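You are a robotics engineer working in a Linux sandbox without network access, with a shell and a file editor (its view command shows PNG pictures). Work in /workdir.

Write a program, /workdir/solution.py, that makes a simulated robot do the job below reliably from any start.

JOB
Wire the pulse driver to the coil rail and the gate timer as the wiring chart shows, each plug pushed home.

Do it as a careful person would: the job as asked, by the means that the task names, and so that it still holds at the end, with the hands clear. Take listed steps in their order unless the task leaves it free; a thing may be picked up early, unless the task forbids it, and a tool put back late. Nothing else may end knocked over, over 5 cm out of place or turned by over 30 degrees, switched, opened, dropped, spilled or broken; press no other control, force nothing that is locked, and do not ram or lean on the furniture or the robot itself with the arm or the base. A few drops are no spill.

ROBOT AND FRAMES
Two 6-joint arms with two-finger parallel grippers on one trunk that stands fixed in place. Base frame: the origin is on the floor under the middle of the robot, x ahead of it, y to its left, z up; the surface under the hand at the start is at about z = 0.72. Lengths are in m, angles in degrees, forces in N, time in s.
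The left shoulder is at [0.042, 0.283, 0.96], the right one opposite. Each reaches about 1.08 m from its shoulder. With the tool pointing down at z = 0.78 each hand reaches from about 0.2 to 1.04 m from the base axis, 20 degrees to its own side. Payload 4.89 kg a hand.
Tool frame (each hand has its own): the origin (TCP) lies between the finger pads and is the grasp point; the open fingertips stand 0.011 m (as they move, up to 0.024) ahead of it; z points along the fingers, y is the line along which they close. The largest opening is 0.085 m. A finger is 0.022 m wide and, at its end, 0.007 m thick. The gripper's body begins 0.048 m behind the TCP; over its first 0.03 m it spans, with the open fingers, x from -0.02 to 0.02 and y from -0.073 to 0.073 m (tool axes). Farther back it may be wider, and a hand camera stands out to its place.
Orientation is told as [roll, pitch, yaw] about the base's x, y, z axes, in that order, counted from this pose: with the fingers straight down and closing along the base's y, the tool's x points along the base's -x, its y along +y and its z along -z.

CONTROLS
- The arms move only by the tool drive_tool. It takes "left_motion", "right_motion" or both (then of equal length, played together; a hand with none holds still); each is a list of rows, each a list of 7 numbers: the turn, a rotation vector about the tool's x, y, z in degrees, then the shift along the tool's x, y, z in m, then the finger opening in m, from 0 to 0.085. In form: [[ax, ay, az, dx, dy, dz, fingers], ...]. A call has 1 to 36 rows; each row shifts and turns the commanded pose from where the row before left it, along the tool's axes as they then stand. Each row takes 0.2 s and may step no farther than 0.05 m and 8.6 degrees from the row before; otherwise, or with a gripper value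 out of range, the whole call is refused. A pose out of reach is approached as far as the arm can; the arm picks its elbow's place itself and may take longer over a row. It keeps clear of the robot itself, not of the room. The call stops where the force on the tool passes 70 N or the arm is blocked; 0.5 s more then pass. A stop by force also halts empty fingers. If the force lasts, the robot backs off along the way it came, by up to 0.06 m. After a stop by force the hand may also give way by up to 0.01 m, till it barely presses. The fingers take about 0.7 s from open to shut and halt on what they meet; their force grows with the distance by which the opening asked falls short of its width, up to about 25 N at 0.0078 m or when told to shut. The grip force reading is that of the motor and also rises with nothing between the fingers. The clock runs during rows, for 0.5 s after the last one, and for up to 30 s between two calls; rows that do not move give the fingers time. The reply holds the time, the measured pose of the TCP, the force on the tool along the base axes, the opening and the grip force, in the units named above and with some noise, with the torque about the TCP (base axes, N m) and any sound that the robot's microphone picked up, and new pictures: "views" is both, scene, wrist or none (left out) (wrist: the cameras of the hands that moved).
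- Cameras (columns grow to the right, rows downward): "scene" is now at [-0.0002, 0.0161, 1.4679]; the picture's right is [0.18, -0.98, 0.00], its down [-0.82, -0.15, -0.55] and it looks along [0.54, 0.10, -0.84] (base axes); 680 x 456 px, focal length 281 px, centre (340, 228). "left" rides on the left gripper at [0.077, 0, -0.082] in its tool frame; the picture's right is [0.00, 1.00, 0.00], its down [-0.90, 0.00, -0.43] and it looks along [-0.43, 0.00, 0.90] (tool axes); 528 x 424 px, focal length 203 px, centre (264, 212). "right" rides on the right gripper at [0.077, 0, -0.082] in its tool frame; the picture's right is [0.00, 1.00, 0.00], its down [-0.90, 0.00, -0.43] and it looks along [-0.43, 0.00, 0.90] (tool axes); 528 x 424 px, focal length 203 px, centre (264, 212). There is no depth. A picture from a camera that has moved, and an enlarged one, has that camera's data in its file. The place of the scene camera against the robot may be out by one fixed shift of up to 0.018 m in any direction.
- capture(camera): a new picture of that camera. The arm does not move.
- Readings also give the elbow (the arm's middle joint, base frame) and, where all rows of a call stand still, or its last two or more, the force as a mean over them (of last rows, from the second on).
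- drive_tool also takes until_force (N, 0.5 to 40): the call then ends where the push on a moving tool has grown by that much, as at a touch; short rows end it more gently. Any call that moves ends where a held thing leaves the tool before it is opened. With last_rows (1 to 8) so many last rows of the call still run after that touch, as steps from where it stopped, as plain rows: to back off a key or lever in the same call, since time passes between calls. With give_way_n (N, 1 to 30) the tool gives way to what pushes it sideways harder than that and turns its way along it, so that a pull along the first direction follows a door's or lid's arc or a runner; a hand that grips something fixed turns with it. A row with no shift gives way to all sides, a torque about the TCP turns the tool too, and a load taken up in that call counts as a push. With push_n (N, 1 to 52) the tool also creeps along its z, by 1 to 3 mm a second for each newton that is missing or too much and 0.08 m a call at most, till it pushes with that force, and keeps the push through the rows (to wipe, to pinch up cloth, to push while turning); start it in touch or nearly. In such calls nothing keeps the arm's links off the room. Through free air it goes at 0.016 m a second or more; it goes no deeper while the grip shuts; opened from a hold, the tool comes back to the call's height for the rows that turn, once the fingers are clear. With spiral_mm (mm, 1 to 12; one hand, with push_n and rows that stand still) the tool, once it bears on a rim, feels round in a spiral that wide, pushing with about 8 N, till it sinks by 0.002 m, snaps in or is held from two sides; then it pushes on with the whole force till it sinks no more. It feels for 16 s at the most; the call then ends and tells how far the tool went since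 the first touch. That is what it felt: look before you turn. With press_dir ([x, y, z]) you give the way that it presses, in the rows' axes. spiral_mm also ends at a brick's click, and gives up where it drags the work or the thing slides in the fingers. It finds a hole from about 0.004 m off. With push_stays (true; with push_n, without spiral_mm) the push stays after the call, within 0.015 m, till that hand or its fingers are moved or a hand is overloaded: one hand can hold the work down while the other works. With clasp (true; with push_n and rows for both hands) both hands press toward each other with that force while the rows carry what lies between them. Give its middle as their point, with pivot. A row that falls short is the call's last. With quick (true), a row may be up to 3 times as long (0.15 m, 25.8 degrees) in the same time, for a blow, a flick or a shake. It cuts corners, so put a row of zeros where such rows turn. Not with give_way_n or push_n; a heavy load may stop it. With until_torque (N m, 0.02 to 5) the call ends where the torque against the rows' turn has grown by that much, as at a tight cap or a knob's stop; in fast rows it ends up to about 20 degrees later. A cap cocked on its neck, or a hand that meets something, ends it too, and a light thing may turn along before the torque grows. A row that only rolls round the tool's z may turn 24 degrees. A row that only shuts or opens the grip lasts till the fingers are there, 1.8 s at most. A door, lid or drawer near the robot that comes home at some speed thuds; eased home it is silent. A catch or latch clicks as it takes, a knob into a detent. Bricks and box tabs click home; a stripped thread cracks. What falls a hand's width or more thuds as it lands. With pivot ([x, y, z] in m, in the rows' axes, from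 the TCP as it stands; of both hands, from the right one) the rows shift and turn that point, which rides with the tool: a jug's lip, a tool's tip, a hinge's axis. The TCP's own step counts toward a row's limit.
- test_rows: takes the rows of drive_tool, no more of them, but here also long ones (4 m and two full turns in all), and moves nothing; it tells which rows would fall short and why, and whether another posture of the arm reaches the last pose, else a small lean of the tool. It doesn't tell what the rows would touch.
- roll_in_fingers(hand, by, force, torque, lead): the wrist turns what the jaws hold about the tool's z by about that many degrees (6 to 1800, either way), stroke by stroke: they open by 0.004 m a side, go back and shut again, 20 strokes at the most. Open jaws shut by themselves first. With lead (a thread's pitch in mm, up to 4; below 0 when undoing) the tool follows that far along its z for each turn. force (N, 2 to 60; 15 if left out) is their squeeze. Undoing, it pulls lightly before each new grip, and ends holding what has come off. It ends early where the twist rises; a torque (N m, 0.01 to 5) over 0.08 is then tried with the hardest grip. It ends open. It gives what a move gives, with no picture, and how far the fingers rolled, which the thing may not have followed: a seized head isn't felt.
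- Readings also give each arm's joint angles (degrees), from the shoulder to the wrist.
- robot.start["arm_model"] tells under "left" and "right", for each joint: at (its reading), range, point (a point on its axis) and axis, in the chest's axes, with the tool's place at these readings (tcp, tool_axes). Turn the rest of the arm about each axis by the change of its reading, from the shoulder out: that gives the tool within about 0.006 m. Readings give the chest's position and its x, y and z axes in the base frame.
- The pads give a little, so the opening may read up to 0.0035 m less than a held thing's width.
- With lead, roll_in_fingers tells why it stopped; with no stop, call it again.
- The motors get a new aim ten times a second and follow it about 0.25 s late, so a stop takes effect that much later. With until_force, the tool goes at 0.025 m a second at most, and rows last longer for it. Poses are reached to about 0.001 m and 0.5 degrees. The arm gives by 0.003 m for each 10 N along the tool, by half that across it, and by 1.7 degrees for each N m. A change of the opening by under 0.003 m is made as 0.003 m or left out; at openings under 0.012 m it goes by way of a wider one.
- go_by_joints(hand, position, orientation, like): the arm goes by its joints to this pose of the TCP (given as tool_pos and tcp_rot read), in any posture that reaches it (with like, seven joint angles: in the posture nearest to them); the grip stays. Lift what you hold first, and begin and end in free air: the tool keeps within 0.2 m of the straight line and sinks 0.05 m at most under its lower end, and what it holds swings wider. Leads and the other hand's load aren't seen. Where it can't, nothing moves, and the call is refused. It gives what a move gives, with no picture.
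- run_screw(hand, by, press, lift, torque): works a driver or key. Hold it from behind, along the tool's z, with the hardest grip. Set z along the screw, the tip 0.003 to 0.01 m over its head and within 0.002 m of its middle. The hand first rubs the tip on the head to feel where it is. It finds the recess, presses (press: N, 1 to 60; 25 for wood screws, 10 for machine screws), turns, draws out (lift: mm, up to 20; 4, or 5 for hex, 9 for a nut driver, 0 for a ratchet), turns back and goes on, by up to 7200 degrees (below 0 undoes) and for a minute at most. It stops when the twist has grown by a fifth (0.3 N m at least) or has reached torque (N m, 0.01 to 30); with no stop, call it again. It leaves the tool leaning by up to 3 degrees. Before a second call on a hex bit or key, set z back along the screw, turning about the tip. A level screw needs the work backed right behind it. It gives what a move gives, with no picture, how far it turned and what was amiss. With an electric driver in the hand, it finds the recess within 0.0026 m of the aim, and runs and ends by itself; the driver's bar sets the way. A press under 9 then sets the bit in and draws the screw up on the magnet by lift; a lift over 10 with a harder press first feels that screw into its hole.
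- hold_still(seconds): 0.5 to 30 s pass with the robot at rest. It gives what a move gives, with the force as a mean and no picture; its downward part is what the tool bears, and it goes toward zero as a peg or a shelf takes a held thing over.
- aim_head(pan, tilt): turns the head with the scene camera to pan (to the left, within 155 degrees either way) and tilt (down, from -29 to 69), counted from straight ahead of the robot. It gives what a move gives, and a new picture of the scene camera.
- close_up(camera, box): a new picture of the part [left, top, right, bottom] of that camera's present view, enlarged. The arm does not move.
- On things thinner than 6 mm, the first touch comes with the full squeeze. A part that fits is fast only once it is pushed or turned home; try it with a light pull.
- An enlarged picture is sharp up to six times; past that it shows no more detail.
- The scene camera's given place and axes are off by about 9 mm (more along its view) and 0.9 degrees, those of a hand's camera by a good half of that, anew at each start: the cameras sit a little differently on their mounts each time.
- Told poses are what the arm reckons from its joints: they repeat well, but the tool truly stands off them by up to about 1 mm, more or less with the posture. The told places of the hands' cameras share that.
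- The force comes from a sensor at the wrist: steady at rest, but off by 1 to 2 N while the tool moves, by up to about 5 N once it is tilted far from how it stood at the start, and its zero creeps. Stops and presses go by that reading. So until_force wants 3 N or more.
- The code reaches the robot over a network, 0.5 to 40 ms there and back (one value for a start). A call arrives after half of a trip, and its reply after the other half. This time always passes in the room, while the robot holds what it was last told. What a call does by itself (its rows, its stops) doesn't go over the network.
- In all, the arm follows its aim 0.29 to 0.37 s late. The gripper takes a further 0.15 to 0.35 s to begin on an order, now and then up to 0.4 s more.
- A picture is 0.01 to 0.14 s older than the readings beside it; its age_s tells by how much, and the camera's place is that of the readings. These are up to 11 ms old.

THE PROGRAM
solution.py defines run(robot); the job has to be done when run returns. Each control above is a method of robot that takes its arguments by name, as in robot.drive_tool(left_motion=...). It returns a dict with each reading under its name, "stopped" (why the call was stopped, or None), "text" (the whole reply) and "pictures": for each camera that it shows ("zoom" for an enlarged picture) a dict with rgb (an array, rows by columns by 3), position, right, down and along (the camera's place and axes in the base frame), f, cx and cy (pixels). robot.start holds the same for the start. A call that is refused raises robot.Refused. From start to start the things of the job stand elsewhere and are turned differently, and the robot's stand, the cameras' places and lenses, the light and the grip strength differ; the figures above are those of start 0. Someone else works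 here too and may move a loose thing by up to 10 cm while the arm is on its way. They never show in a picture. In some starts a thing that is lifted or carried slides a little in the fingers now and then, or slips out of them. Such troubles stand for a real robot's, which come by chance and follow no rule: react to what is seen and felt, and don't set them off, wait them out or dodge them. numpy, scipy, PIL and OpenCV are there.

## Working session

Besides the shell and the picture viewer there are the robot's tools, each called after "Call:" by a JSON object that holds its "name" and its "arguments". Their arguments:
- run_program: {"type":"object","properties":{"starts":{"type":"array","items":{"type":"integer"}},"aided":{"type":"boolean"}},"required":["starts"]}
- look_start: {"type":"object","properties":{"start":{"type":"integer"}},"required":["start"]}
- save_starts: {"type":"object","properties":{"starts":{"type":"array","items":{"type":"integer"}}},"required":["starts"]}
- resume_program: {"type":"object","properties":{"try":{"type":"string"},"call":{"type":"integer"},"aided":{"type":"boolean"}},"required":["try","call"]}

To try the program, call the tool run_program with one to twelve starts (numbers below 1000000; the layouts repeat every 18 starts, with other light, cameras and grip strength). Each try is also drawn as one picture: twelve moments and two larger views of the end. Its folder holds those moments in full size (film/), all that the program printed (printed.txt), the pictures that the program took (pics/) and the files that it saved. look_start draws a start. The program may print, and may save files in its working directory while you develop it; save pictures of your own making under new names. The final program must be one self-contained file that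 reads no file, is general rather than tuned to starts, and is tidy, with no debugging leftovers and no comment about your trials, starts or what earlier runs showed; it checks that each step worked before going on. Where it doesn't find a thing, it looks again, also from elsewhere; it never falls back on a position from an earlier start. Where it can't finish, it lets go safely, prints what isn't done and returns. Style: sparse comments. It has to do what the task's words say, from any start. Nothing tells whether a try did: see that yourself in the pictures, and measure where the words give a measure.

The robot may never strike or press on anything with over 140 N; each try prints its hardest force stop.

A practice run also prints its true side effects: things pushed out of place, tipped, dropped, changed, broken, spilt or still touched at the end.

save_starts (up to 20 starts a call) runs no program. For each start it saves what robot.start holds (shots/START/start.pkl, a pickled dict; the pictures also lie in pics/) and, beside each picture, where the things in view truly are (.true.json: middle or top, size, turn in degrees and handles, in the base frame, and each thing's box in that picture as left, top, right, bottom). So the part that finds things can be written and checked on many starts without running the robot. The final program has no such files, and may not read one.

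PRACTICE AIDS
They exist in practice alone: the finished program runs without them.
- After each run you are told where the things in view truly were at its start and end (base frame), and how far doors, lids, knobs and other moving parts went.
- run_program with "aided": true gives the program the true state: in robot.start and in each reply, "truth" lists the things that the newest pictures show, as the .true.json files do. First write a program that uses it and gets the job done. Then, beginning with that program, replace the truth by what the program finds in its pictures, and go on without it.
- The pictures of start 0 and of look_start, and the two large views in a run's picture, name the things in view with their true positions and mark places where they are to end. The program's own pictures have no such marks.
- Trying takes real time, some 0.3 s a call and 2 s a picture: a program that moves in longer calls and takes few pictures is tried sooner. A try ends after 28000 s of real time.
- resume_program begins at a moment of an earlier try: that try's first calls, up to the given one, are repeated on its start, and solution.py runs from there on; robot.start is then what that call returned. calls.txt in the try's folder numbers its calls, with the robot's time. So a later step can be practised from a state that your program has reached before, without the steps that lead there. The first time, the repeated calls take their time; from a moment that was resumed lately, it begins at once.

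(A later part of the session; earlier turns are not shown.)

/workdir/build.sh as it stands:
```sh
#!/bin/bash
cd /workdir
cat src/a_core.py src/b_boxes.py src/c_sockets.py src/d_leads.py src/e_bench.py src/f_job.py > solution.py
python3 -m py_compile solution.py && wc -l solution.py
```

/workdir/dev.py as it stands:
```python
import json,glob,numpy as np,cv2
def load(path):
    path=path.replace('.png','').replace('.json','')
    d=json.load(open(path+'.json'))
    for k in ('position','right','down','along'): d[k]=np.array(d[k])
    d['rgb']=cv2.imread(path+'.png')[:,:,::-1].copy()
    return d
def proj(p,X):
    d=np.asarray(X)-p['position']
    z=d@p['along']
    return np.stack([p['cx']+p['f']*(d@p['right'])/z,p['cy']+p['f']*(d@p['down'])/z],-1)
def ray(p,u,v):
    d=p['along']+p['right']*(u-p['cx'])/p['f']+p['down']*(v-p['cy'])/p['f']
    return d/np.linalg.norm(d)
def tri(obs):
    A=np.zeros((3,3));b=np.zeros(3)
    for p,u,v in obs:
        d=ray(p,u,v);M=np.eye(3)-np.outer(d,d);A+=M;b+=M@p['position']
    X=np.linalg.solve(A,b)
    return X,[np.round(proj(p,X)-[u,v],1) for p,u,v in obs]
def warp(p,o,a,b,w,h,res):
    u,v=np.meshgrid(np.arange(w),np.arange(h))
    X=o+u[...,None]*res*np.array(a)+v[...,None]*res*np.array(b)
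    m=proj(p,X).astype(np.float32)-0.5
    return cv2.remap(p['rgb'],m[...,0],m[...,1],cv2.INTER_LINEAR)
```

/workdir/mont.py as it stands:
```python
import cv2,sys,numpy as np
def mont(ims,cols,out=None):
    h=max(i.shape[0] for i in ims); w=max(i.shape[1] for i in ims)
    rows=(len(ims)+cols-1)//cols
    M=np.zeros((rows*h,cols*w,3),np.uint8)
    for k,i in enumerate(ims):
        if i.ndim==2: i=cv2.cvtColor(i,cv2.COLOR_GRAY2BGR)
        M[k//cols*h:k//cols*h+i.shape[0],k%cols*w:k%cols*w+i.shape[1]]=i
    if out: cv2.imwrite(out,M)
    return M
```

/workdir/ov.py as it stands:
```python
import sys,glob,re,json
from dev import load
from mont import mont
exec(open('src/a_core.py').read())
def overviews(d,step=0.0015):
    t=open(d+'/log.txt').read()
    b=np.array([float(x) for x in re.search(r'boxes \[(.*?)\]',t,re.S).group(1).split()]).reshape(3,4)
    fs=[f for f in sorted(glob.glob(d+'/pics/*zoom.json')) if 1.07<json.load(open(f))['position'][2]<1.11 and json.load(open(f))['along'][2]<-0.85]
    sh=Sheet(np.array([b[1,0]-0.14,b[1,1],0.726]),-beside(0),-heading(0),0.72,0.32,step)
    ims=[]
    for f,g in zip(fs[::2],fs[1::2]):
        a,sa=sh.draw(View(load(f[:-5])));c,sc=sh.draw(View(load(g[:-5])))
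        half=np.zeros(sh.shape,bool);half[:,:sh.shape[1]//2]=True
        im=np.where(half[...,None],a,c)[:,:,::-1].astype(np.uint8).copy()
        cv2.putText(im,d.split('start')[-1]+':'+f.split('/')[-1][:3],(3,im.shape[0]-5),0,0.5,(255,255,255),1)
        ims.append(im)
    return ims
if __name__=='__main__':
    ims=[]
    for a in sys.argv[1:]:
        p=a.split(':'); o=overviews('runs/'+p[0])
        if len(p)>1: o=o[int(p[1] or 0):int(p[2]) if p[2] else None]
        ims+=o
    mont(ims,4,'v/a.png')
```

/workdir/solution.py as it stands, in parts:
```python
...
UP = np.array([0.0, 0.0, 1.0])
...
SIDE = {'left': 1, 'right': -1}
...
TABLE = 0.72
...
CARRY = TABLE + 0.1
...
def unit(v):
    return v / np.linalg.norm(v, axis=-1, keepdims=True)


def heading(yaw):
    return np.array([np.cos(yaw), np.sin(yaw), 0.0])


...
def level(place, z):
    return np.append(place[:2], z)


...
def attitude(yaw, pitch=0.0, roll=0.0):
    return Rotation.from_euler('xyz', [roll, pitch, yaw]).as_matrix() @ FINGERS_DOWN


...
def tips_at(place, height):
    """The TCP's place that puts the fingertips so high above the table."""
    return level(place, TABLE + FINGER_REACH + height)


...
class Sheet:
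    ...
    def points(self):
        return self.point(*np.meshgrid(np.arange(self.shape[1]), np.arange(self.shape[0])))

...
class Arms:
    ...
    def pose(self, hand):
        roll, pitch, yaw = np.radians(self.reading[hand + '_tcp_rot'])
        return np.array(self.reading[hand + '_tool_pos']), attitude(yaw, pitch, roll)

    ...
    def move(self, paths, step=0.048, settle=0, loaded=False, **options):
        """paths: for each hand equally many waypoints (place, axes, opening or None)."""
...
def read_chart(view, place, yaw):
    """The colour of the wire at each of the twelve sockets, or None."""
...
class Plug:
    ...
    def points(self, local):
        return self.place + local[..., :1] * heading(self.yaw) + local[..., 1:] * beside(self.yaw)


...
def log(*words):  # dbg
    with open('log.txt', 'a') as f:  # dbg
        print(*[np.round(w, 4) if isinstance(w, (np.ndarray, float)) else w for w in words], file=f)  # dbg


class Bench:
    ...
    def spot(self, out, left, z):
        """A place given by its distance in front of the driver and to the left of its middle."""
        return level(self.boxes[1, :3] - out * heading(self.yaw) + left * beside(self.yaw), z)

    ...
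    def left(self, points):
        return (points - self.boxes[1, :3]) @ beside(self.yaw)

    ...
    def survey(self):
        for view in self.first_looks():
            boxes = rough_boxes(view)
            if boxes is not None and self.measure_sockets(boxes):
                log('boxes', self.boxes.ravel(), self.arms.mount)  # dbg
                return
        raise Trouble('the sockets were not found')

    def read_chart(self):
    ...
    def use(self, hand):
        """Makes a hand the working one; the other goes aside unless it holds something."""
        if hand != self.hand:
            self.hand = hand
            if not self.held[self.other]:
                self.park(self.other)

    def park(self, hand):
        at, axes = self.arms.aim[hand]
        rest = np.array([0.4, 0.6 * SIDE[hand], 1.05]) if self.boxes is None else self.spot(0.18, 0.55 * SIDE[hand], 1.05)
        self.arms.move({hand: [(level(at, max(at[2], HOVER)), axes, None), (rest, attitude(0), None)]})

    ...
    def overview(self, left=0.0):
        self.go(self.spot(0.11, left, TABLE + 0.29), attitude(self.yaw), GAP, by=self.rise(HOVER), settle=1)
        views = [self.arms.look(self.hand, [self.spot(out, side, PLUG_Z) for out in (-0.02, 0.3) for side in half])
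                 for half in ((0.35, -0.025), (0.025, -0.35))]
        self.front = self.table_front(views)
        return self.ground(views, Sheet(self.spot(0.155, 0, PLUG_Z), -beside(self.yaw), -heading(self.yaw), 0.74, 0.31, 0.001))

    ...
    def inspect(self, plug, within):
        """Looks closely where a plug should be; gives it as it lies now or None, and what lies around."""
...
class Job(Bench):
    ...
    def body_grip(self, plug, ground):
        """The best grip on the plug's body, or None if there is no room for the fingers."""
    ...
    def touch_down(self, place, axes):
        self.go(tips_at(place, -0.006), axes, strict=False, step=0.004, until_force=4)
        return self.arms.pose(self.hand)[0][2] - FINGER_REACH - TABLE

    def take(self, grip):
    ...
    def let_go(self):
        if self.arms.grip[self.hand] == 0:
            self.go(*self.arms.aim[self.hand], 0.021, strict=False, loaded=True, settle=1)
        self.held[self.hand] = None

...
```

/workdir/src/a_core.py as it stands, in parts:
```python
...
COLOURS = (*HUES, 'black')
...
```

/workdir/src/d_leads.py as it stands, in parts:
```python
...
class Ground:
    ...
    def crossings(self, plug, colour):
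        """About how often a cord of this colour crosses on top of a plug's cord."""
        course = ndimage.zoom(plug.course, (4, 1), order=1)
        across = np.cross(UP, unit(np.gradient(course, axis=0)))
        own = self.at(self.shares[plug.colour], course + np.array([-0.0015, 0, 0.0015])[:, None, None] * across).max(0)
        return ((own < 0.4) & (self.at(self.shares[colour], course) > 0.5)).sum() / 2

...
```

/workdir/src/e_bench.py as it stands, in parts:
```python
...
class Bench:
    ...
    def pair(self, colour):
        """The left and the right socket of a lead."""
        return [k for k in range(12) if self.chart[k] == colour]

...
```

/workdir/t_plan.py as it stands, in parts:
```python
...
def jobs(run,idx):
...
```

View /workdir/v/a.png

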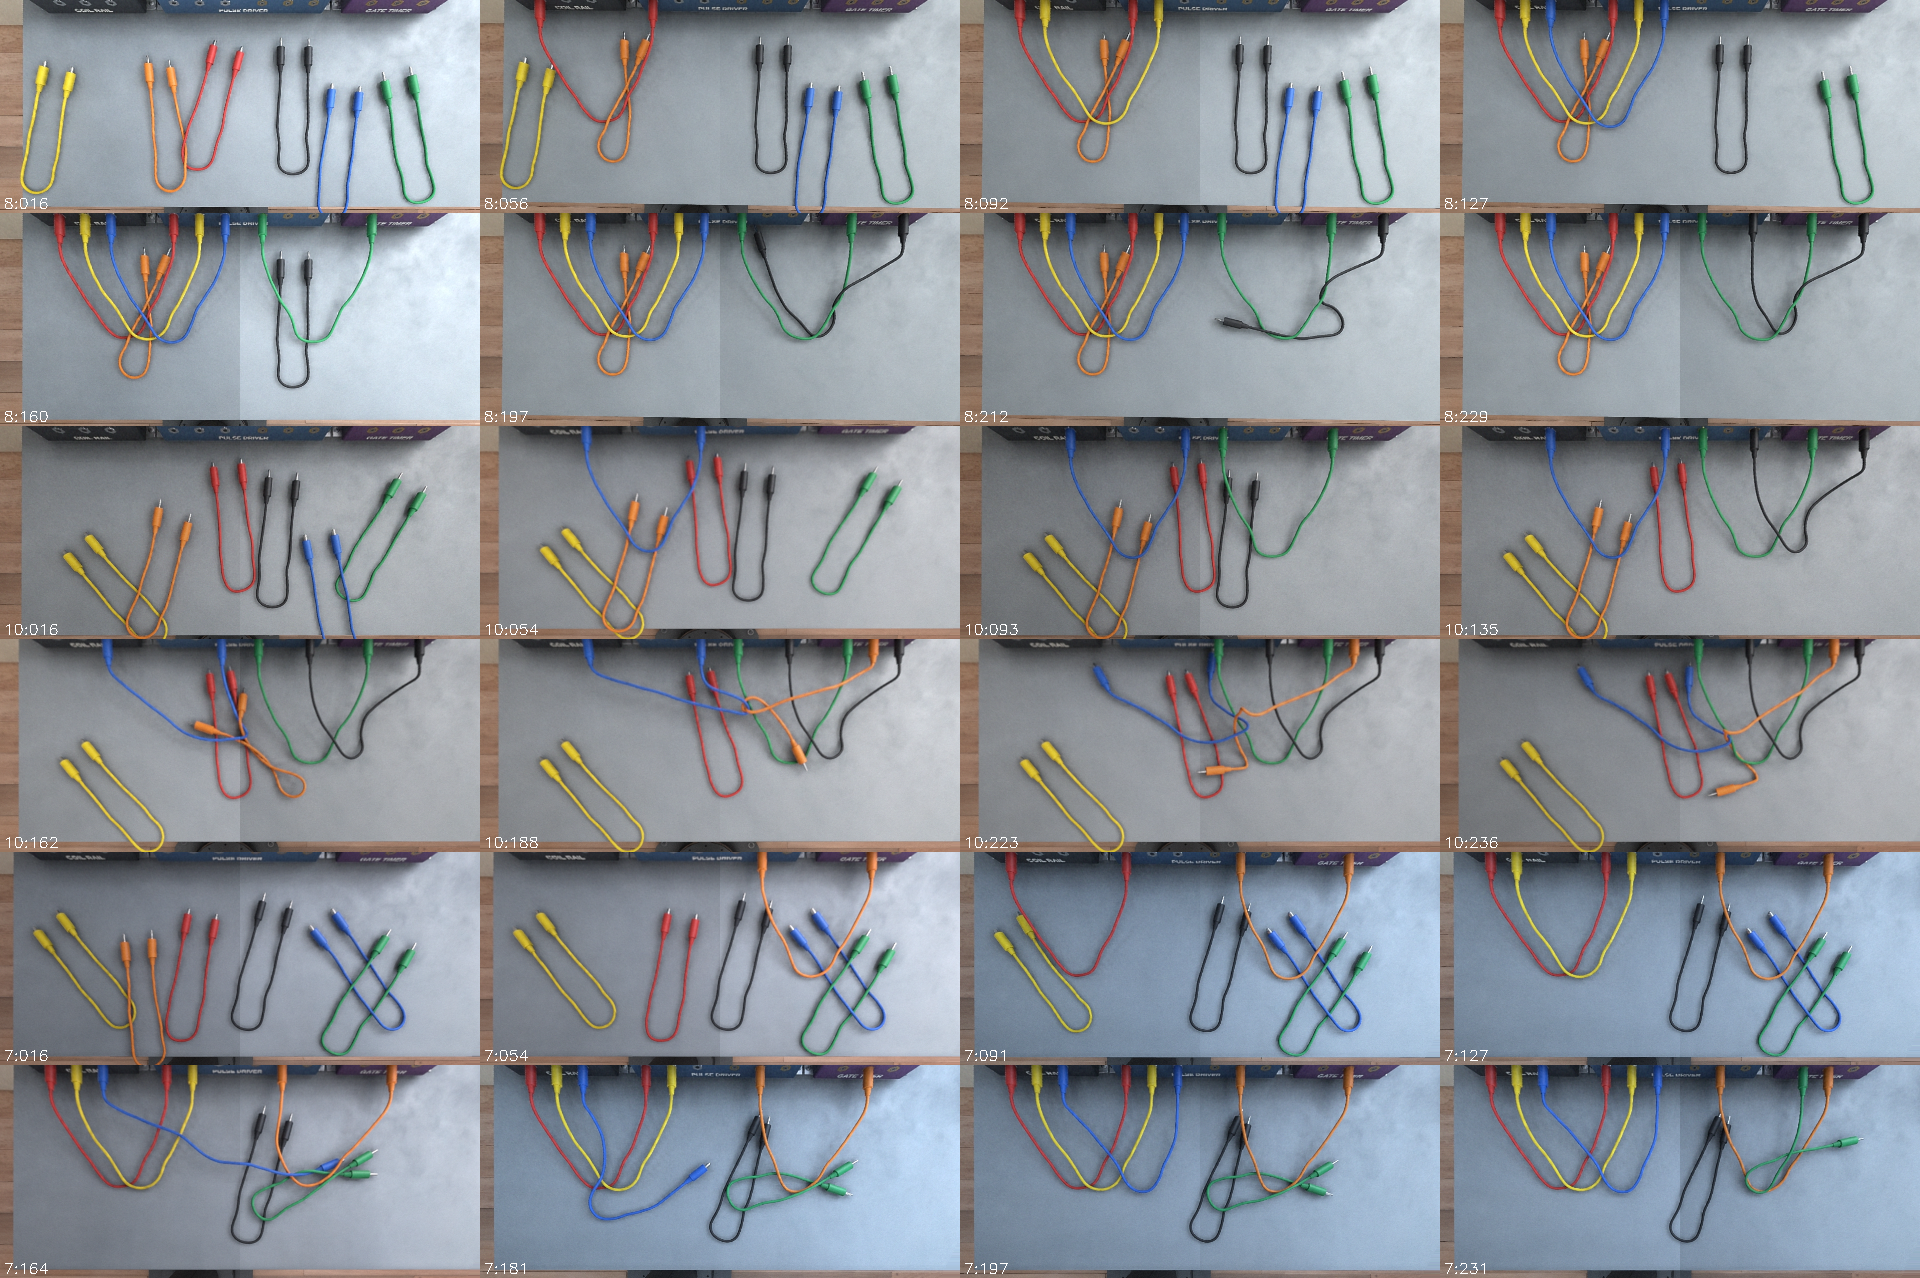

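```bash
cd /workdir; tail -n 8 runs/011_start5/calls.txt | cut -c1-420; tail -n 4 runs/011_start5/log.txt | cut -c1-250; echo; tail -n 6 runs/011_start9/calls.txt | cut -c1-420;  tail -n 3 runs/011_start9/log.txt | cut -c1-250; cat exp/dangle.py | tail -40; ls runs/011_start5
```

```text
239 489.4 s close_up
240 506.6 s drive_tool
241 507.8 s drive_tool
242 508.7 s drive_tool
243 513.5 s drive_tool
244 515.0 s drive_tool
245 516.2 s drive_tool
246 517.1 s drive_tool
 489.4 shut | l [0.4696, -0.1093, 0.748] [-0.1, -0.1, -95.5] [0.2, 0.2, 1.0] 0.0031 26.3 None
    colour [36. 35. 35.] 177.424 0.0791
 506.6 TROUBLE the left hand did not arrive (None) | l [0.4839, -0.3973, 0.8196] [0.0, -0.1, -75.2] [0.4, 0.7, 0.1] 0.0031 26.0 None
 507.8 TROUBLE the left hand did not arrive (None) | l [0.4843, -0.3992, 0.8195] [0.2, -0.4, -64.6] [0.5, 0.4, 0.2] 0.0031 26.3 None

121 242.4 s drive_tool
122 243.3 s drive_tool
123 247.5 s drive_tool
124 249.4 s drive_tool
125 252.3 s drive_tool
126 256.8 s drive_tool
    colour [105.  57.  21.] 26.4522 0.8079
 240.8 TROUBLE the right hand did not arrive (stopped in row 6 (right hand): the force on the tool changed by as much as was asked; the commanded pose now lies on the row's line, as far along as the tool got) | r [0.5009, -0.1586, 0.8203] [0.3, -0.2,
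 242.4 TROUBLE the right hand did not arrive (stopped in row 2 (right hand): the force on the tool changed by as much as was asked; the commanded pose now lies on the row's line, as far along as the tool got) | r [0.5005, -0.1694, 0.82] [0.9, -0.4, -


def run(robot):
    job = Job(robot); arms = job.arms
    job.survey(); job.read_chart(); job.use('left'); job.overview()
    plug = min(job.loose(job.scene, 'yellow')[:2], key=lambda p: job.left(p.place))
    plug, ground = job.inspect(plug)
    course = ground.trace(plug, 0.09)[0]
    job.take(plug, job.body_grip(plug, ground, course))
    arms.move({'right': [(*gazing(job.spot(0.15, 0.18, TABLE + 0.15), 0.5, np.radians(45), np.radians(-30)), OPEN)]})
    axes = attitude(job.yaw)
    S = job.sockets[4]
    def tell(tag):
        r = robot.capture(camera='right')
        out = []
        for o in r.get('truth', []):
            if 'yellow' in o['name'] and 'plug' in o['name']:
                p = np.array(o.get('centre') or o.get('middle'))
                out.append((round(job.out(p), 3), round(job.left(p), 3), round(p[2] - TABLE, 3), o.get('turn')))
        at = arms.pose('left')[0]
        log(tag, np.array([job.out(at), job.left(at), at[2] - TABLE]), out)
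    for l, D, h1 in ((0.2, 0.1, 0.3), (0.2, 0.18, 0.3), (0.14, 0.22, 0.3), (0.2, 0.14, 0.24), (0.1, 0.22, 0.24)):
        at = arms.aim['left'][0]
        P = job.spot(D, job.left(S) + l, TABLE + 0.44)
        job.go(P, axes, by=[(np.append(at[:2], TABLE + 0.2), axes)], step=0.03, settle=3)
        tell('top')
        job.go(np.append(P[:2], TABLE + h1), axes, step=0.025, settle=1)
        tell('low')
        job.go(job.spot(0.045, job.left(S), CARRY), axes, step=0.025, settle=1)
        tell('over')
        job.go(job.spot(0.035, job.left(S), S[2] + 0.018), axes, step=0.025, settle=1)
        tell('ready')
calls.txt
film
film.png
log.txt
pics
printed.txt
solution.py
```

```bash
cd /workdir; cat > t_x.py <<'E'
from t_plan import *
ims=[]
for a in sys.argv[1:]:
    p=a.split(':')
    for j in jobs(p[0],[int(x) for x in p[1].split(',')]):
        g=j.scene
        ends={c:j.ends(g,c) for c in COLOURS if not j.seated.issuperset(j.pair(c))}
        print(a,{(x[:3],b[:3]):[float(g.crossings(e,b)) for e in ends[x]] for x in ends for b in COLOURS if x!=b and any(g.crossings(e,b) for e in ends[x])})
E
python3 t_x.py 011_start{3,4,5,6,7,8,9,10}:0 010_start1:0 | grep -v front; python3 - <<'E'
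import cv2,sys
sys.path.insert(0,'/workdir')
import os; os.chdir('/workdir')
from ov import *
ims=[]
for s,(c,r) in ((5,(195,178)),(8,(185,150)),(7,(130,170)),(10,(150,185)),(10,(335,165)),(5,(268,160))):
    o=overviews('runs/011_start%d'%s,0.0003)[0]
    x,y=c*5,r*5
    ims.append(cv2.copyMakeBorder(o,200,200,200,200,0)[y:y+400,x:x+400])
mont(ims,6,'v/a.png')
E
```

```text
011_start3:0 {('blu', 'bla'): [1.0, 2.0], ('bla', 'blu'): [3.0, 2.0]}
011_start4:0 {}
011_start5:0 {('red', 'ora'): [1.5, 1.0], ('ora', 'red'): [0.0, 2.0], ('blu', 'bla'): [1.0, 1.0], ('bla', 'blu'): [4.0, 3.5]}
011_start6:0 {}
011_start7:0 {('yel', 'ora'): [4.0, 3.5], ('gre', 'blu'): [2.0, 1.5], ('blu', 'gre'): [4.0, 3.5]}
011_start8:0 {('red', 'ora'): [2.5, 2.0], ('ora', 'red'): [2.0, 2.0]}
011_start9:0 {}
011_start10:0 {('yel', 'ora'): [3.0, 2.0], ('gre', 'blu'): [3.5, 3.0], ('gre', 'bla'): [0.0, 1.5]}
010_start1:0 {('yel', 'ora'): [5.0, 4.5]}
```

View /workdir/v/a.png

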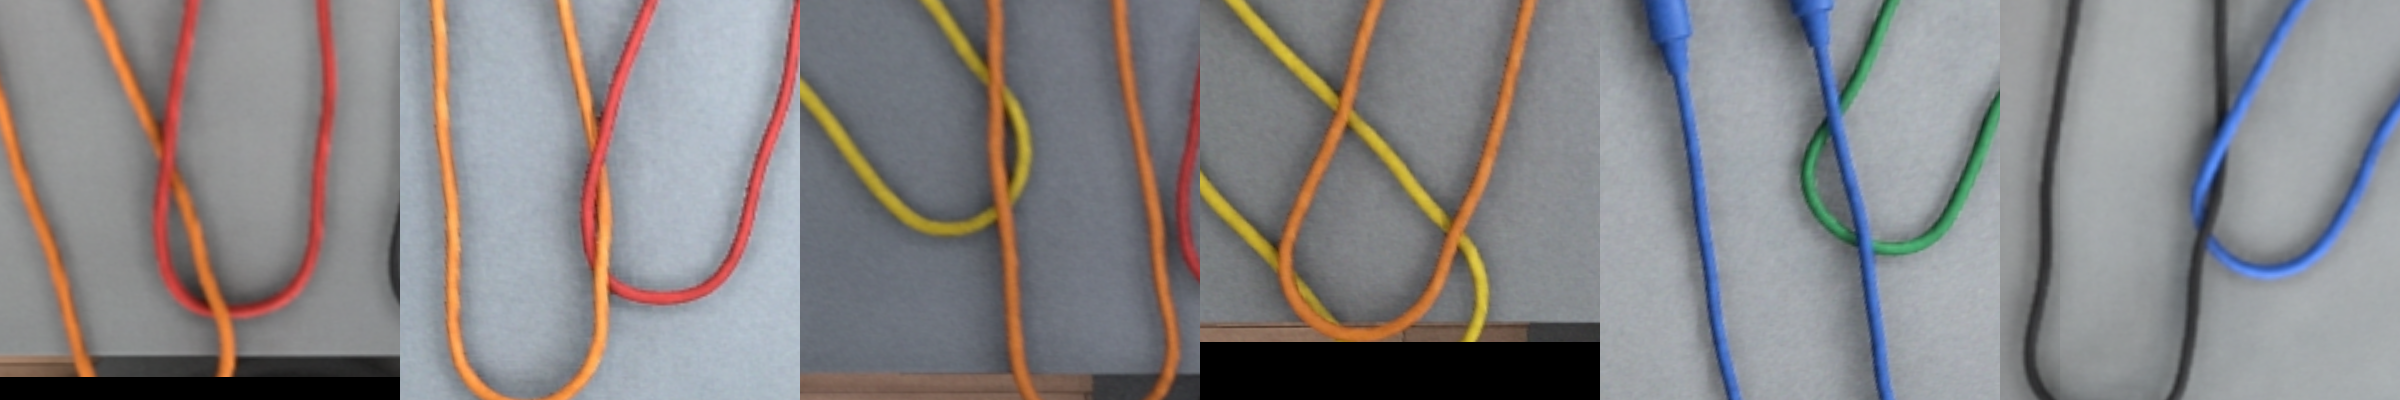

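```bash
cd /workdir; cp -r src src_v2; cat > exp/free.py <<'E'

from scipy.spatial import cKDTree
def resampled(points, step):
    way = np.concatenate([[0], np.cumsum(np.linalg.norm(np.diff(points, axis=0), axis=1))])
    return np.stack([np.interp(np.arange(0, way[-1], step), way, p) for p in points.T], -1)

def line_of(job, g, colour, ends):
    halves = [np.concatenate([p.points(np.array([[0.012, 0.0]])), p.course[:28]]) for p in ends]
    return resampled(np.concatenate([halves[0], halves[1][::-1]]), 0.001)

def under(g, colour, line, other):
    across = np.cross(UP, unit(np.gradient(line, axis=0)))
    own = g.at(g.shares[colour], line + np.array([-0.0012, 0, 0.0012])[:, None, None] * across).max(0)
    return (own < 0.5) & (cKDTree(other).query(line)[0] < 0.002) & (g.at(g.seen.astype(np.float32), line) > 0.99)

def run(robot):
    job = Job(robot); arms = job.arms
    job.survey(); job.read_chart(); job.use('left')
    def tell(tag, colour, cam=None):
        r = robot.capture(camera=cam or 'scene')
        out = []
        for o in r.get('truth', []):
            if colour in o['name'] and 'plug' in o['name']:
                p = np.array(o.get('centre') or o.get('middle'))
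                out.append((round(float(job.out(p)), 3), round(float(job.left(p)), 3), round(float(p[2] - TABLE), 3), o.get('turn')))
        at = arms.pose(job.hand)[0]
        log(tag, arms.reading['time_s'], np.array([job.out(at), job.left(at), at[2] - TABLE]), out, arms.reading['stopped'])
    done = set()
    for rnd in range(2):
        g = job.scene = job.overview()
        ends = {c: job.ends(g, c) for c in COLOURS}
        lines = {c: line_of(job, g, c, e) for c, e in ends.items() if len(e) == 2}
        und = {(a, b): under(g, a, lines[a], lines[b]) for a in lines for b in lines if a != b}
        log('under', {k: np.flatnonzero(v).tolist() for k, v in und.items() if v.any()})
        options = []
        for a, b in und:
            if und[a, b].any() and und[b, a].any() and a not in done:
                idx = np.flatnonzero(np.any([und[a, c] for c in lines if c != a], axis=0))
                for e, line, k in ((0, lines[a], idx[0]), (1, lines[a][::-1], len(lines[a]) - 1 - idx[-1])):
                    d = unit(line[max(k - 12, 0)] - line[k + 5])
                    first_over = cKDTree(lines[b]).query(line[:max(k - 6, 1)])[0].min() < 0.002
                    options.append((len(line) - k + 100 * (not first_over) + 60 * abs(d @ heading(job.yaw)), a, e, line[k], d, k))
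        options.sort(key=lambda o: o[0])
        log('options', [(round(float(o[0])), o[1], o[2], o[5]) for o in options])
        if options:
            _, c, e, X, d, k = options[0]
        else:
            c = 'orange' if 'orange' not in done else 'yellow'
            e, X, d, k = 0, ends[c][0].place - 0.1 * heading(job.yaw), np.zeros(3), 200
        done.add(c)
        plug = ends[c][e]
        top = X + 0.18 * d
        top = job.spot(np.clip(job.out(top), 0.05, 0.26), np.clip(job.left(top), -0.35, 0.35), TABLE + 0.47)
        hand = 'left' if job.left(top) > -0.1 else 'right'
        side = SIDE[hand]
        job.use(hand)
        found, ground = job.inspect(plug, 0.018)
        grip = found and job.body_grip(found, ground)
        if not grip:
            log('no grip'); continue
        grip.socket = 0
        job.take(grip)
        axes = attitude(job.yaw + side * 0.9)
        first = X + (top - X) * (0.85 * k / 1000 / np.linalg.norm(top - X))
        first[2] = max(first[2], CARRY)
        a0 = arms.aim[hand]
        arms.move({hand: [(level(a0[0], CARRY), a0[1], None), (first, axes, None)]}, step=0.02, settle=1)
        tell('first', c)
        for f in (0.5, 0.75, 1):
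            arms.move({hand: [(first + f * (top - first), axes, None)]}, step=0.02, until_force=5)
            tell('pull', c)
        F = job.spot(0.17, -0.02 * side, 0); N = job.spot(0.24, 0.29 * side, 0)
        arms.move({hand: [(level(F, TABLE + 0.47), axes, None)]}, step=0.012, settle=2)
        for _ in range(3):
            tell('above', c)
        path = [(level(F, TABLE + 0.385), axes, None)]
        for a in np.radians((70, 50, 30, 12)):
            path.append((level(F + (N - F) * np.cos(a), TABLE + 0.03 + 0.33 * np.sin(a) ** 1.3), axes, None))
        path.append((tips_at(N, 0.018), axes, None))
        arms.move({hand: path}, step=0.02, settle=1)
        job.touch_down(N, axes)
        job.let_go()
        tell('laid', c)
        log('wanted', 0.17, -0.02 * side, 0.24, 0.29 * side)
    job.overview()
    job.park(job.hand)
E
./build.sh; cat exp/free.py >> solution.py
```

```text
1344 solution.py
```

Call:
{"name": "run_program", "arguments": {"starts": [3,5,7,8], "aided": true}}

```text
start 3: the program ran to its end; ended at 105 s after 66 calls; force stops 0; side effects: none; picture: runs/012_start3/film.png
truly, at the start (base frame, m): red lead middle [0.464, -0.037, 0.723]; red plug middle [0.567, -0.009, 0.726], turned -86.0 degrees; red plug middle [0.57, -0.051, 0.726], turned -86.0 degrees; yellow lead middle [0.442, 0.193, 0.723]; yellow plug middle [0.548, 0.199, 0.726], turned -98.0 degrees; yellow plug middle [0.542, 0.158, 0.726], turned -98.0 degrees; blue lead middle [0.399, -0.137, 0.723]; blue plug middle [0.503, -0.16, 0.726], turned -114.0 degrees; blue plug middle [0.486, -0.198, 0.726], turned -114.0 degrees; green lead middle [0.399, -0.297, 0.723]; green plug middle [0.508, -0.303, 0.726], turned -104.0 degrees;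 green plug middle [0.497, -0.343, 0.726], turned -104.0 degrees; orange lead middle [0.435, 0.04, 0.723]; orange plug middle [0.516, 0.113, 0.726], turned -60.0 degrees; orange plug middle [0.537, 0.077, 0.726], turned -60.0 degrees; black lead middle [0.476, -0.182, 0.726]
truly, at the end (base frame, m): red lead middle [0.464, -0.032, 0.723]; red plug middle [0.567, -0.009, 0.726], turned -86.0 degrees; red plug middle [0.569, -0.051, 0.726], turned -88.0 degrees; yellow lead middle [0.322, 0.103, 0.713]; yellow plug middle [0.384, -0.04, 0.726], turned 29.0 degrees; yellow plug middle [0.38, 0.247, 0.728], turned 154.0 degrees; blue lead middle [0.399, -0.137, 0.723]; blue plug middle [0.503, -0.16, 0.726], turned -114.0 degrees; blue plug middle [0.486, -0.198, 0.726], turned -114.0 degrees; green lead middle [0.399, -0.297, 0.723]; green plug middle [0.508, -0.303, 0.726], turned -104.0 degrees; green plug middle [0.497, -0.343, 0.726], turned -104.0 degrees; orange lead middle [0.343, 0.083, 0.72]; orange plug middle [0.395, 0.234, 0.727], turned -37.0 degrees; orange plug middle [0.409, -0.07, 0.727], turned -156.0 degrees; black lead middle [0.476, -0.182, 0.726]

start 5: the program ran to its end; ended at 96 s after 69 calls; force stops 0; side effects: none; picture: runs/012_start5/film.png
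truly, at the start (base frame, m): red lead middle [0.425, -0.054, 0.724]; red plug middle [0.532, -0.041, 0.726], turned -90.0 degrees; red plug middle [0.525, -0.075, 0.726], turned -89.0 degrees; yellow lead middle [0.432, 0.136, 0.723]; yellow plug middle [0.538, 0.143, 0.726], turned -98.0 degrees; yellow plug middle [0.533, 0.102, 0.726], turned -98.0 degrees; blue lead middle [0.461, -0.199, 0.725]; blue plug middle [0.555, -0.239, 0.726], turned -125.0 degrees; blue plug middle [0.54, -0.277, 0.726], turned -126.0 degrees; green lead middle [0.408, -0.393, 0.723]; green plug middle [0.496, -0.329, 0.726], turned -65.0 degrees; green plug middle [0.514, -0.367, 0.726], turned -65.0 degrees; orange lead middle [0.389, -0.009, 0.724]; orange plug middle [0.486, 0.045, 0.726], turned -71.0 degrees; orange plug middle [0.493, 0.01, 0.726], turned -69.0 degrees; black lead middle [0.421, -0.127, 0.725]
truly, at the end (base frame, m): red lead middle [0.417, -0.05, 0.723]; red plug middle [0.519, -0.053, 0.726], turned -106.0 degrees; red plug middle [0.519, -0.078, 0.726], turned -92.0 degrees; yellow lead middle [0.433, 0.134, 0.723]; yellow plug middle [0.541, 0.142, 0.726], turned -95.0 degrees; yellow plug middle [0.533, 0.101, 0.726], turned -98.0 degrees; blue lead middle [0.448, -0.207, 0.723]; blue plug middle [0.549, -0.24, 0.726], turned -116.0 degrees; blue plug middle [0.533, -0.272, 0.726], turned -118.0 degrees; green lead middle [0.408, -0.393, 0.723]; green plug middle [0.496, -0.329, 0.726], turned -65.0 degrees; green plug middle [0.514, -0.367, 0.726], turned -65.0 degrees; orange lead middle [0.363, 0.028, 0.73]; orange plug middle [0.401, 0.186, 0.739], turned -26.0 degrees; orange plug middle [0.439, -0.122, 0.727], turned -151.0 degrees; black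 lead middle [0.356, 0.02, 0.724]

start 7: the program ran to its end; ended at 86 s after 67 calls; force stops 1, the hardest at 77 N; side effects: none; picture: runs/012_start7/film.png
truly, at the start (base frame, m): red lead middle [0.284, -0.085, 0.723]; red plug middle [0.391, -0.083, 0.726], turned -101.0 degrees; red plug middle [0.383, -0.125, 0.726], turned -101.0 degrees; yellow lead middle [0.296, 0.049, 0.723]; yellow plug middle [0.366, 0.129, 0.726], turned -53.0 degrees; yellow plug middle [0.391, 0.096, 0.726], turned -52.0 degrees; blue lead middle [0.299, -0.36, 0.724]; blue plug middle [0.371, -0.283, 0.726], turned -51.0 degrees; blue plug middle [0.395, -0.315, 0.726], turned -54.0 degrees; green lead middle [0.261, -0.34, 0.724]; green plug middle [0.362, -0.377, 0.726], turned -123.0 degrees; green plug middle [0.341, -0.416, 0.726], turned -120.0 degrees; orange lead middle [0.247, -0.021, 0.725]; orange plug middle [0.35, 0.007, 0.726], turned -83.0 degrees; orange plug middle [0.355, -0.032, 0.726], turned -88.0 degrees; black lead middle [0.304, -0.188, 0.723]
truly, at the end (base frame, m): red lead middle [0.284, -0.085, 0.723]; red plug middle [0.391, -0.083, 0.726], turned -101.0 degrees; red plug middle [0.383, -0.125, 0.726], turned -101.0 degrees; yellow lead middle [0.296, 0.049, 0.723]; yellow plug middle [0.366, 0.129, 0.726], turned -53.0 degrees; yellow plug middle [0.391, 0.096, 0.726], turned -52.0 degrees; blue lead middle [0.209, -0.029, 0.725]; blue plug middle [0.249, 0.134, 0.728], turned -28.0 degrees; blue plug middle [0.271, -0.191, 0.729], turned -160.0 degrees; green lead middle [0.412, -0.311, 0.724]; green plug middle [0.356, -0.402, 0.726], turned -24.0 degrees; green plug middle [0.335, -0.378, 0.727], turned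 -58.0 degrees; orange lead middle [0.247, -0.024, 0.724]; orange plug middle [0.35, 0.008, 0.726], turned -83.0 degrees; orange plug middle [0.355, -0.032, 0.726], turned -85.0 degrees; black lead middle [0.304, -0.187, 0.723]

start 8: the program ran to its end; ended at 103 s after 66 calls; force stops 0; side effects: none; picture: runs/012_start8/film.png
truly, at the start (base frame, m): red lead middle [0.366, -0.053, 0.724]; red plug middle [0.472, -0.061, 0.726], turned -104.0 degrees; red plug middle [0.462, -0.101, 0.726], turned -105.0 degrees; yellow lead middle [0.333, 0.197, 0.723]; yellow plug middle [0.44, 0.195, 0.726], turned -103.0 degrees; yellow plug middle [0.431, 0.154, 0.726], turned -103.0 degrees; blue lead middle [0.299, -0.251, 0.723]; blue plug middle [0.405, -0.242, 0.726], turned -96.0 degrees; blue plug middle [0.401, -0.283, 0.726], turned -96.0 degrees; green lead middle [0.32, -0.367, 0.723]; green plug middle [0.421, -0.326, 0.726], turned -79.0 degrees; green plug middle [0.429, -0.367, 0.726], turned -79.0 degrees; orange lead middle [0.337, 0.005, 0.725]; orange plug middle [0.446, 0.033, 0.726], turned -85.0 degrees; orange plug middle [0.44, -0.001, 0.726], turned -80.0 degrees; black lead middle [0.365, -0.186, 0.723]
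truly, at the end (base frame, m): red lead middle [0.356, -0.066, 0.723]; red plug middle [0.46, -0.061, 0.726], turned -98.0 degrees; red plug middle [0.458, -0.097, 0.726], turned -97.0 degrees; yellow lead middle [0.313, 0.028, 0.741]; yellow plug middle [0.303, -0.139, 0.726], turned -177.0 degrees; yellow plug middle [0.295, 0.188, 0.726], turned -24.0 degrees; blue lead middle [0.299, -0.251, 0.723]; blue plug middle [0.405, -0.242, 0.726], turned -96.0 degrees; blue plug middle [0.401, -0.283, 0.726], turned -96.0 degrees; green lead middle [0.32, -0.367, 0.723]; green plug middle [0.421, -0.326, 0.726], turned -79.0 degrees; green plug middle [0.429, -0.367, 0.726], turned -79.0 degrees; orange lead middle [0.269, 0.013, 0.725]; orange plug middle [0.33, 0.152, 0.727], turned -35.0 degrees; orange plug middle [0.358, -0.111, 0.726], turned -135.0 degrees; black lead middle [0.365, -0.186, 0.723]
```

```bash
cd /workdir; for s in 3 5 7 8; do echo == $s; grep -E '^(under|options|first|pull|above|laid|no grip)' runs/012_start$s/log.txt | sed 's/np.float64//g; s/np.int64//g' | cut -c1-260; done; python3 ov.py 012_start3 012_start3:0:1 012_start5 012_start5:0:1 012_start7 012_start7:0:1 012_start8
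```

```text
== 3
under {('blue', 'black'): [89, 90, 91, 92]}
options []
first 26.3 [0.2211 0.1737 0.1762] [(0.217, 0.178, 0.158, None), (0.099, 0.13, 0.006, None)] None
pull 32.8 [0.2218 0.1734 0.3229] [(0.218, 0.178, 0.305, None), (0.215, 0.103, 0.023, None)] None
pull 36.5 [0.2208 0.1726 0.3964] [(0.217, 0.177, 0.378, None), (0.256, 0.115, 0.051, None)] None
pull 40.1 [0.2211 0.1734 0.47  ] [(0.217, 0.178, 0.452, None), (0.257, 0.119, 0.124, None)] None
above 44.6 [ 0.1702 -0.02    0.4693] [(0.166, -0.015, 0.451, None), (0.211, -0.062, 0.122, None)] None
above 44.6 [ 0.1702 -0.02    0.4693] [(0.166, -0.015, 0.451, None), (0.211, -0.063, 0.122, None)] None
above 44.6 [ 0.1702 -0.02    0.4693] [(0.166, -0.015, 0.451, None), (0.21, -0.064, 0.122, None)] None
laid 54.9 [0.2397 0.2909 0.028 ] [(0.238, 0.297, 0.007, None), (0.226, -0.009, 0.007, None)] None
under {('red', 'orange'): [183, 184, 185, 186, 187, 188, 189, 190, 191, 192, 193, 194, 195, 196, 197, 198, 199, 200], ('blue', 'black'): [90, 91, 92, 93]}
options []
first 69.6 [0.1934 0.2189 0.1757] [(0.147, 0.243, 0.006, None), (0.19, 0.223, 0.157, None)] None
pull 76.2 [0.1934 0.2185 0.3231] [(0.282, 0.17, 0.023, None), (0.19, 0.223, 0.305, None)] None
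pull 79.8 [0.1936 0.2188 0.397 ] [(0.238, 0.171, 0.053, None), (0.19, 0.223, 0.379, None)] None
pull 83.4 [0.194  0.2191 0.4699] [(0.239, 0.173, 0.125, None), (0.19, 0.223, 0.452, None)] None
above 88.5 [ 0.1707 -0.0196  0.4705] [(0.21, -0.057, 0.124, None), (0.167, -0.015, 0.452, None)] None
above 88.5 [ 0.1707 -0.0196  0.4705] [(0.21, -0.057, 0.124, None), (0.167, -0.015, 0.452, None)] None
above 88.5 [ 0.1707 -0.0196  0.4705] [(0.21, -0.056, 0.125, None), (0.167, -0.015, 0.452, None)] None
laid 98.1 [0.2392 0.2913 0.036 ] [(0.251, 0.021, 0.006, None), (0.241, 0.295, 0.024, None)] None
== 5
under {('red', 'orange'): [201, 202, 203, 204], ('orange', 'red'): [330, 331, 332, 333, 334, 335, 336], ('blue', 'black'): [221, 222, 223, 224, 225], ('black', 'blue'): [97, 98, 99, 100, 101, 102, 103, 104, 105, 106, 107]}
options [(168, 'black', 1, (306)), (171, 'orange', 0, (330)), (224, 'red', 1, (198)), (286, 'blue', 1, (188)), (309, 'red', 0, (201)), (336, 'blue', 0, (221)), (477, 'black', 0, (97)), (491, 'orange', 1, (109))]
first 28.1 [ 0.2373 -0.0331  0.2638] [] None
pull 32.9 [ 0.2479 -0.0299  0.3678] [] None
pull 35.7 [ 0.2541 -0.0273  0.4185] [] None
pull 38.4 [ 0.26   -0.0246  0.4708] [] None
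above 41.0 [ 0.1701 -0.0192  0.47  ] [] None
above 41.0 [ 0.1701 -0.0192  0.47  ] [] None
above 41.0 [ 0.1701 -0.0192  0.47  ] [] None
laid 51.4 [0.2401 0.2902 0.0277] [] None
under {('red', 'orange'): [201, 202, 203, 204, 205], ('red', 'black'): [109, 110, 111, 112, 233, 234, 235, 236], ('orange', 'red'): [109, 110, 111, 112, 113, 114], ('orange', 'black'): [127, 128, 129]}
options [(188, 'orange', 1, (320)), (297, 'red', 1, (165)), (453, 'red', 0, (109)), (495, 'orange', 0, (109))]
first 66.8 [0.2565 0.0449 0.2765] [(0.251, 0.051, 0.258, None), (0.153, 0.088, 0.01, None)] None
pull 71.3 [0.2583 0.035  0.3737] [(0.253, 0.041, 0.356, None), (0.24, 0.035, 0.03, None)] None
pull 73.9 [0.2593 0.0295 0.4215] [(0.254, 0.035, 0.404, None), (0.338, -0.071, 0.083, None)] None
pull 76.5 [0.2601 0.0234 0.4697] [(0.255, 0.029, 0.452, None), (0.321, -0.064, 0.126, None)] None
above 79.4 [ 0.1694 -0.02    0.4695] [(0.165, -0.014, 0.451, None), (0.211, -0.103, 0.124, None)] None
above 79.4 [ 0.1694 -0.02    0.4695] [(0.165, -0.014, 0.451, None), (0.21, -0.1, 0.123, None)] None
above 79.4 [ 0.1694 -0.02    0.4695] [(0.165, -0.014, 0.451, None), (0.209, -0.098, 0.122, None)] None
laid 89.2 [0.2391 0.2902 0.037 ] [(0.232, 0.296, 0.019, None), (0.195, -0.012, 0.007, None)] None
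== 7
under {('yellow', 'orange'): [160, 161, 162, 163, 164, 165, 166, 200, 201, 202, 203], ('green', 'blue'): [300, 301, 302, 303], ('blue', 'green'): [87, 88, 89, 90, 137, 138, 139, 140, 305, 306, 307, 308, 309]}
options [(160, 'green', 0, (300)), (352, 'green', 1, (108)), (460, 'blue', 1, (98)), (468, 'blue', 0, (87))]
first 25.1 [ 0.136  -0.2098  0.1103] [(0.13, -0.213, 0.093, None), (0.145, -0.26, 0.006, None)] None
pull 26.1 [ 0.1356 -0.2097  0.1095] [(0.13, -0.213, 0.092, None), (0.145, -0.26, 0.006, None)] None
pull 27.0 [ 0.1356 -0.2097  0.1095] [(0.13, -0.213, 0.092, None), (0.145, -0.26, 0.006, None)] None
pull 28.0 [ 0.1358 -0.2096  0.1105] [(0.13, -0.213, 0.093, None), (0.145, -0.26, 0.006, None)] None
above 28.9 [ 0.1358 -0.2096  0.1105] [(0.13, -0.213, 0.093, None), (0.145, -0.26, 0.006, None)] None
above 28.9 [ 0.1358 -0.2096  0.1105] [(0.13, -0.213, 0.093, None), (0.145, -0.26, 0.006, None)] None
above 28.9 [ 0.1358 -0.2096  0.1105] [(0.13, -0.213, 0.093, None), (0.145, -0.26, 0.006, None)] None
laid 34.9 [ 0.1037 -0.1946  0.0238] [(0.098, -0.197, 0.007, None), (0.142, -0.257, 0.006, None)] None
under {('yellow', 'orange'): [160, 161, 162, 163, 164, 200, 201, 202, 203], ('green', 'blue'): [300, 301, 302, 303], ('blue', 'green'): [79, 80, 81, 82, 268, 269, 270, 271, 343, 344, 345, 346]}
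options [(480, 'blue', 0, (79)), (499, 'blue', 1, (61))]
first 48.0 [ 0.144  -0.1398  0.1001] [(0.14, -0.136, 0.082, None), (0.086, -0.153, 0.006, None)] None
pull 56.5 [ 0.1011 -0.1042  0.2848] [(0.098, -0.1, 0.267, None), (0.059, -0.166, 0.008, None)] None
pull 61.2 [ 0.0758 -0.0833  0.3776] [(0.072, -0.079, 0.359, None), (0.087, -0.149, 0.03, None)] None
pull 65.9 [ 0.0504 -0.0618  0.4698] [(0.047, -0.057, 0.452, None), (0.075, -0.123, 0.118, None)] None
above 68.8 [ 0.1645 -0.0226  0.4694] [(0.161, -0.018, 0.451, None), (0.199, -0.074, 0.115, None)] None
above 68.8 [ 0.1645 -0.0226  0.4694] [(0.161, -0.018, 0.451, None), (0.195, -0.075, 0.116, None)] None
above 68.8 [ 0.1645 -0.0226  0.4694] [(0.161, -0.018, 0.451, None), (0.193, -0.075, 0.116, None)] None
laid 79.6 [0.24   0.2904 0.0243] [(0.235, 0.294, 0.008, None), (0.213, -0.031, 0.009, None)] None
== 8
under {('red', 'orange'): [215, 216, 217, 218, 219, 220], ('orange', 'red'): [290, 291, 292, 293, 294, 295]}
options [(175, 'orange', 0, (290)), (277, 'red', 1, (183)), (325, 'red', 0, (215)), (455, 'orange', 1, (109))]
first 26.1 [0.2306 0.0771 0.25  ] [(0.226, 0.083, 0.232, None), (0.113, 0.084, 0.006, None)] None
pull 31.2 [0.2449 0.0727 0.3597] [(0.24, 0.078, 0.342, None), (0.188, 0.03, 0.024, None)] None
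pull 34.1 [0.2523 0.069  0.4152] [(0.248, 0.076, 0.397, None), (0.305, 0.002, 0.066, None)] None
pull 37.0 [0.2595 0.0664 0.47  ] [(0.255, 0.073, 0.452, None), (0.319, -0.006, 0.123, None)] None
above 40.3 [ 0.1696 -0.0205  0.4701] [(0.165, -0.015, 0.452, None), (0.202, -0.069, 0.119, None)] None
above 40.3 [ 0.1696 -0.0205  0.4701] [(0.165, -0.015, 0.452, None), (0.201, -0.066, 0.118, None)] None
above 40.3 [ 0.1696 -0.0205  0.4701] [(0.165, -0.015, 0.452, None), (0.201, -0.063, 0.118, None)] None
laid 50.7 [0.2394 0.2906 0.0278] [(0.233, 0.298, 0.008, None), (0.175, -0.004, 0.006, None)] None
under {('red', 'orange'): [127, 128, 129, 130, 131, 227, 228, 229, 230, 231], ('yellow', 'orange'): [150, 151, 152, 153, 154]}
options []
first 65.5 [0.2043 0.2648 0.1762] [(0.133, 0.298, 0.006, None), (0.2, 0.268, 0.158, None)] None
pull 72.1 [0.2044 0.265  0.3227] [(0.177, 0.274, 0.011, None), (0.201, 0.269, 0.304, None)] None
pull 75.8 [0.2041 0.2652 0.3963] [(0.25, 0.212, 0.052, None), (0.201, 0.269, 0.378, None)] None
pull 79.4 [0.2036 0.2653 0.4697] [(0.249, 0.22, 0.125, None), (0.2, 0.269, 0.451, None)] None
above 85.3 [ 0.1695 -0.0192  0.4695] [(0.213, -0.061, 0.124, None), (0.166, -0.015, 0.451, None)] None
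above 85.3 [ 0.1695 -0.0192  0.4695] [(0.214, -0.06, 0.124, None), (0.166, -0.015, 0.451, None)] None
above 85.3 [ 0.1695 -0.0192  0.4695] [(0.214, -0.059, 0.124, None), (0.166, -0.015, 0.451, None)] None
laid 95.8 [0.2393 0.2905 0.0245] [(0.23, -0.03, 0.006, None), (0.237, 0.296, 0.006, None)] None
```

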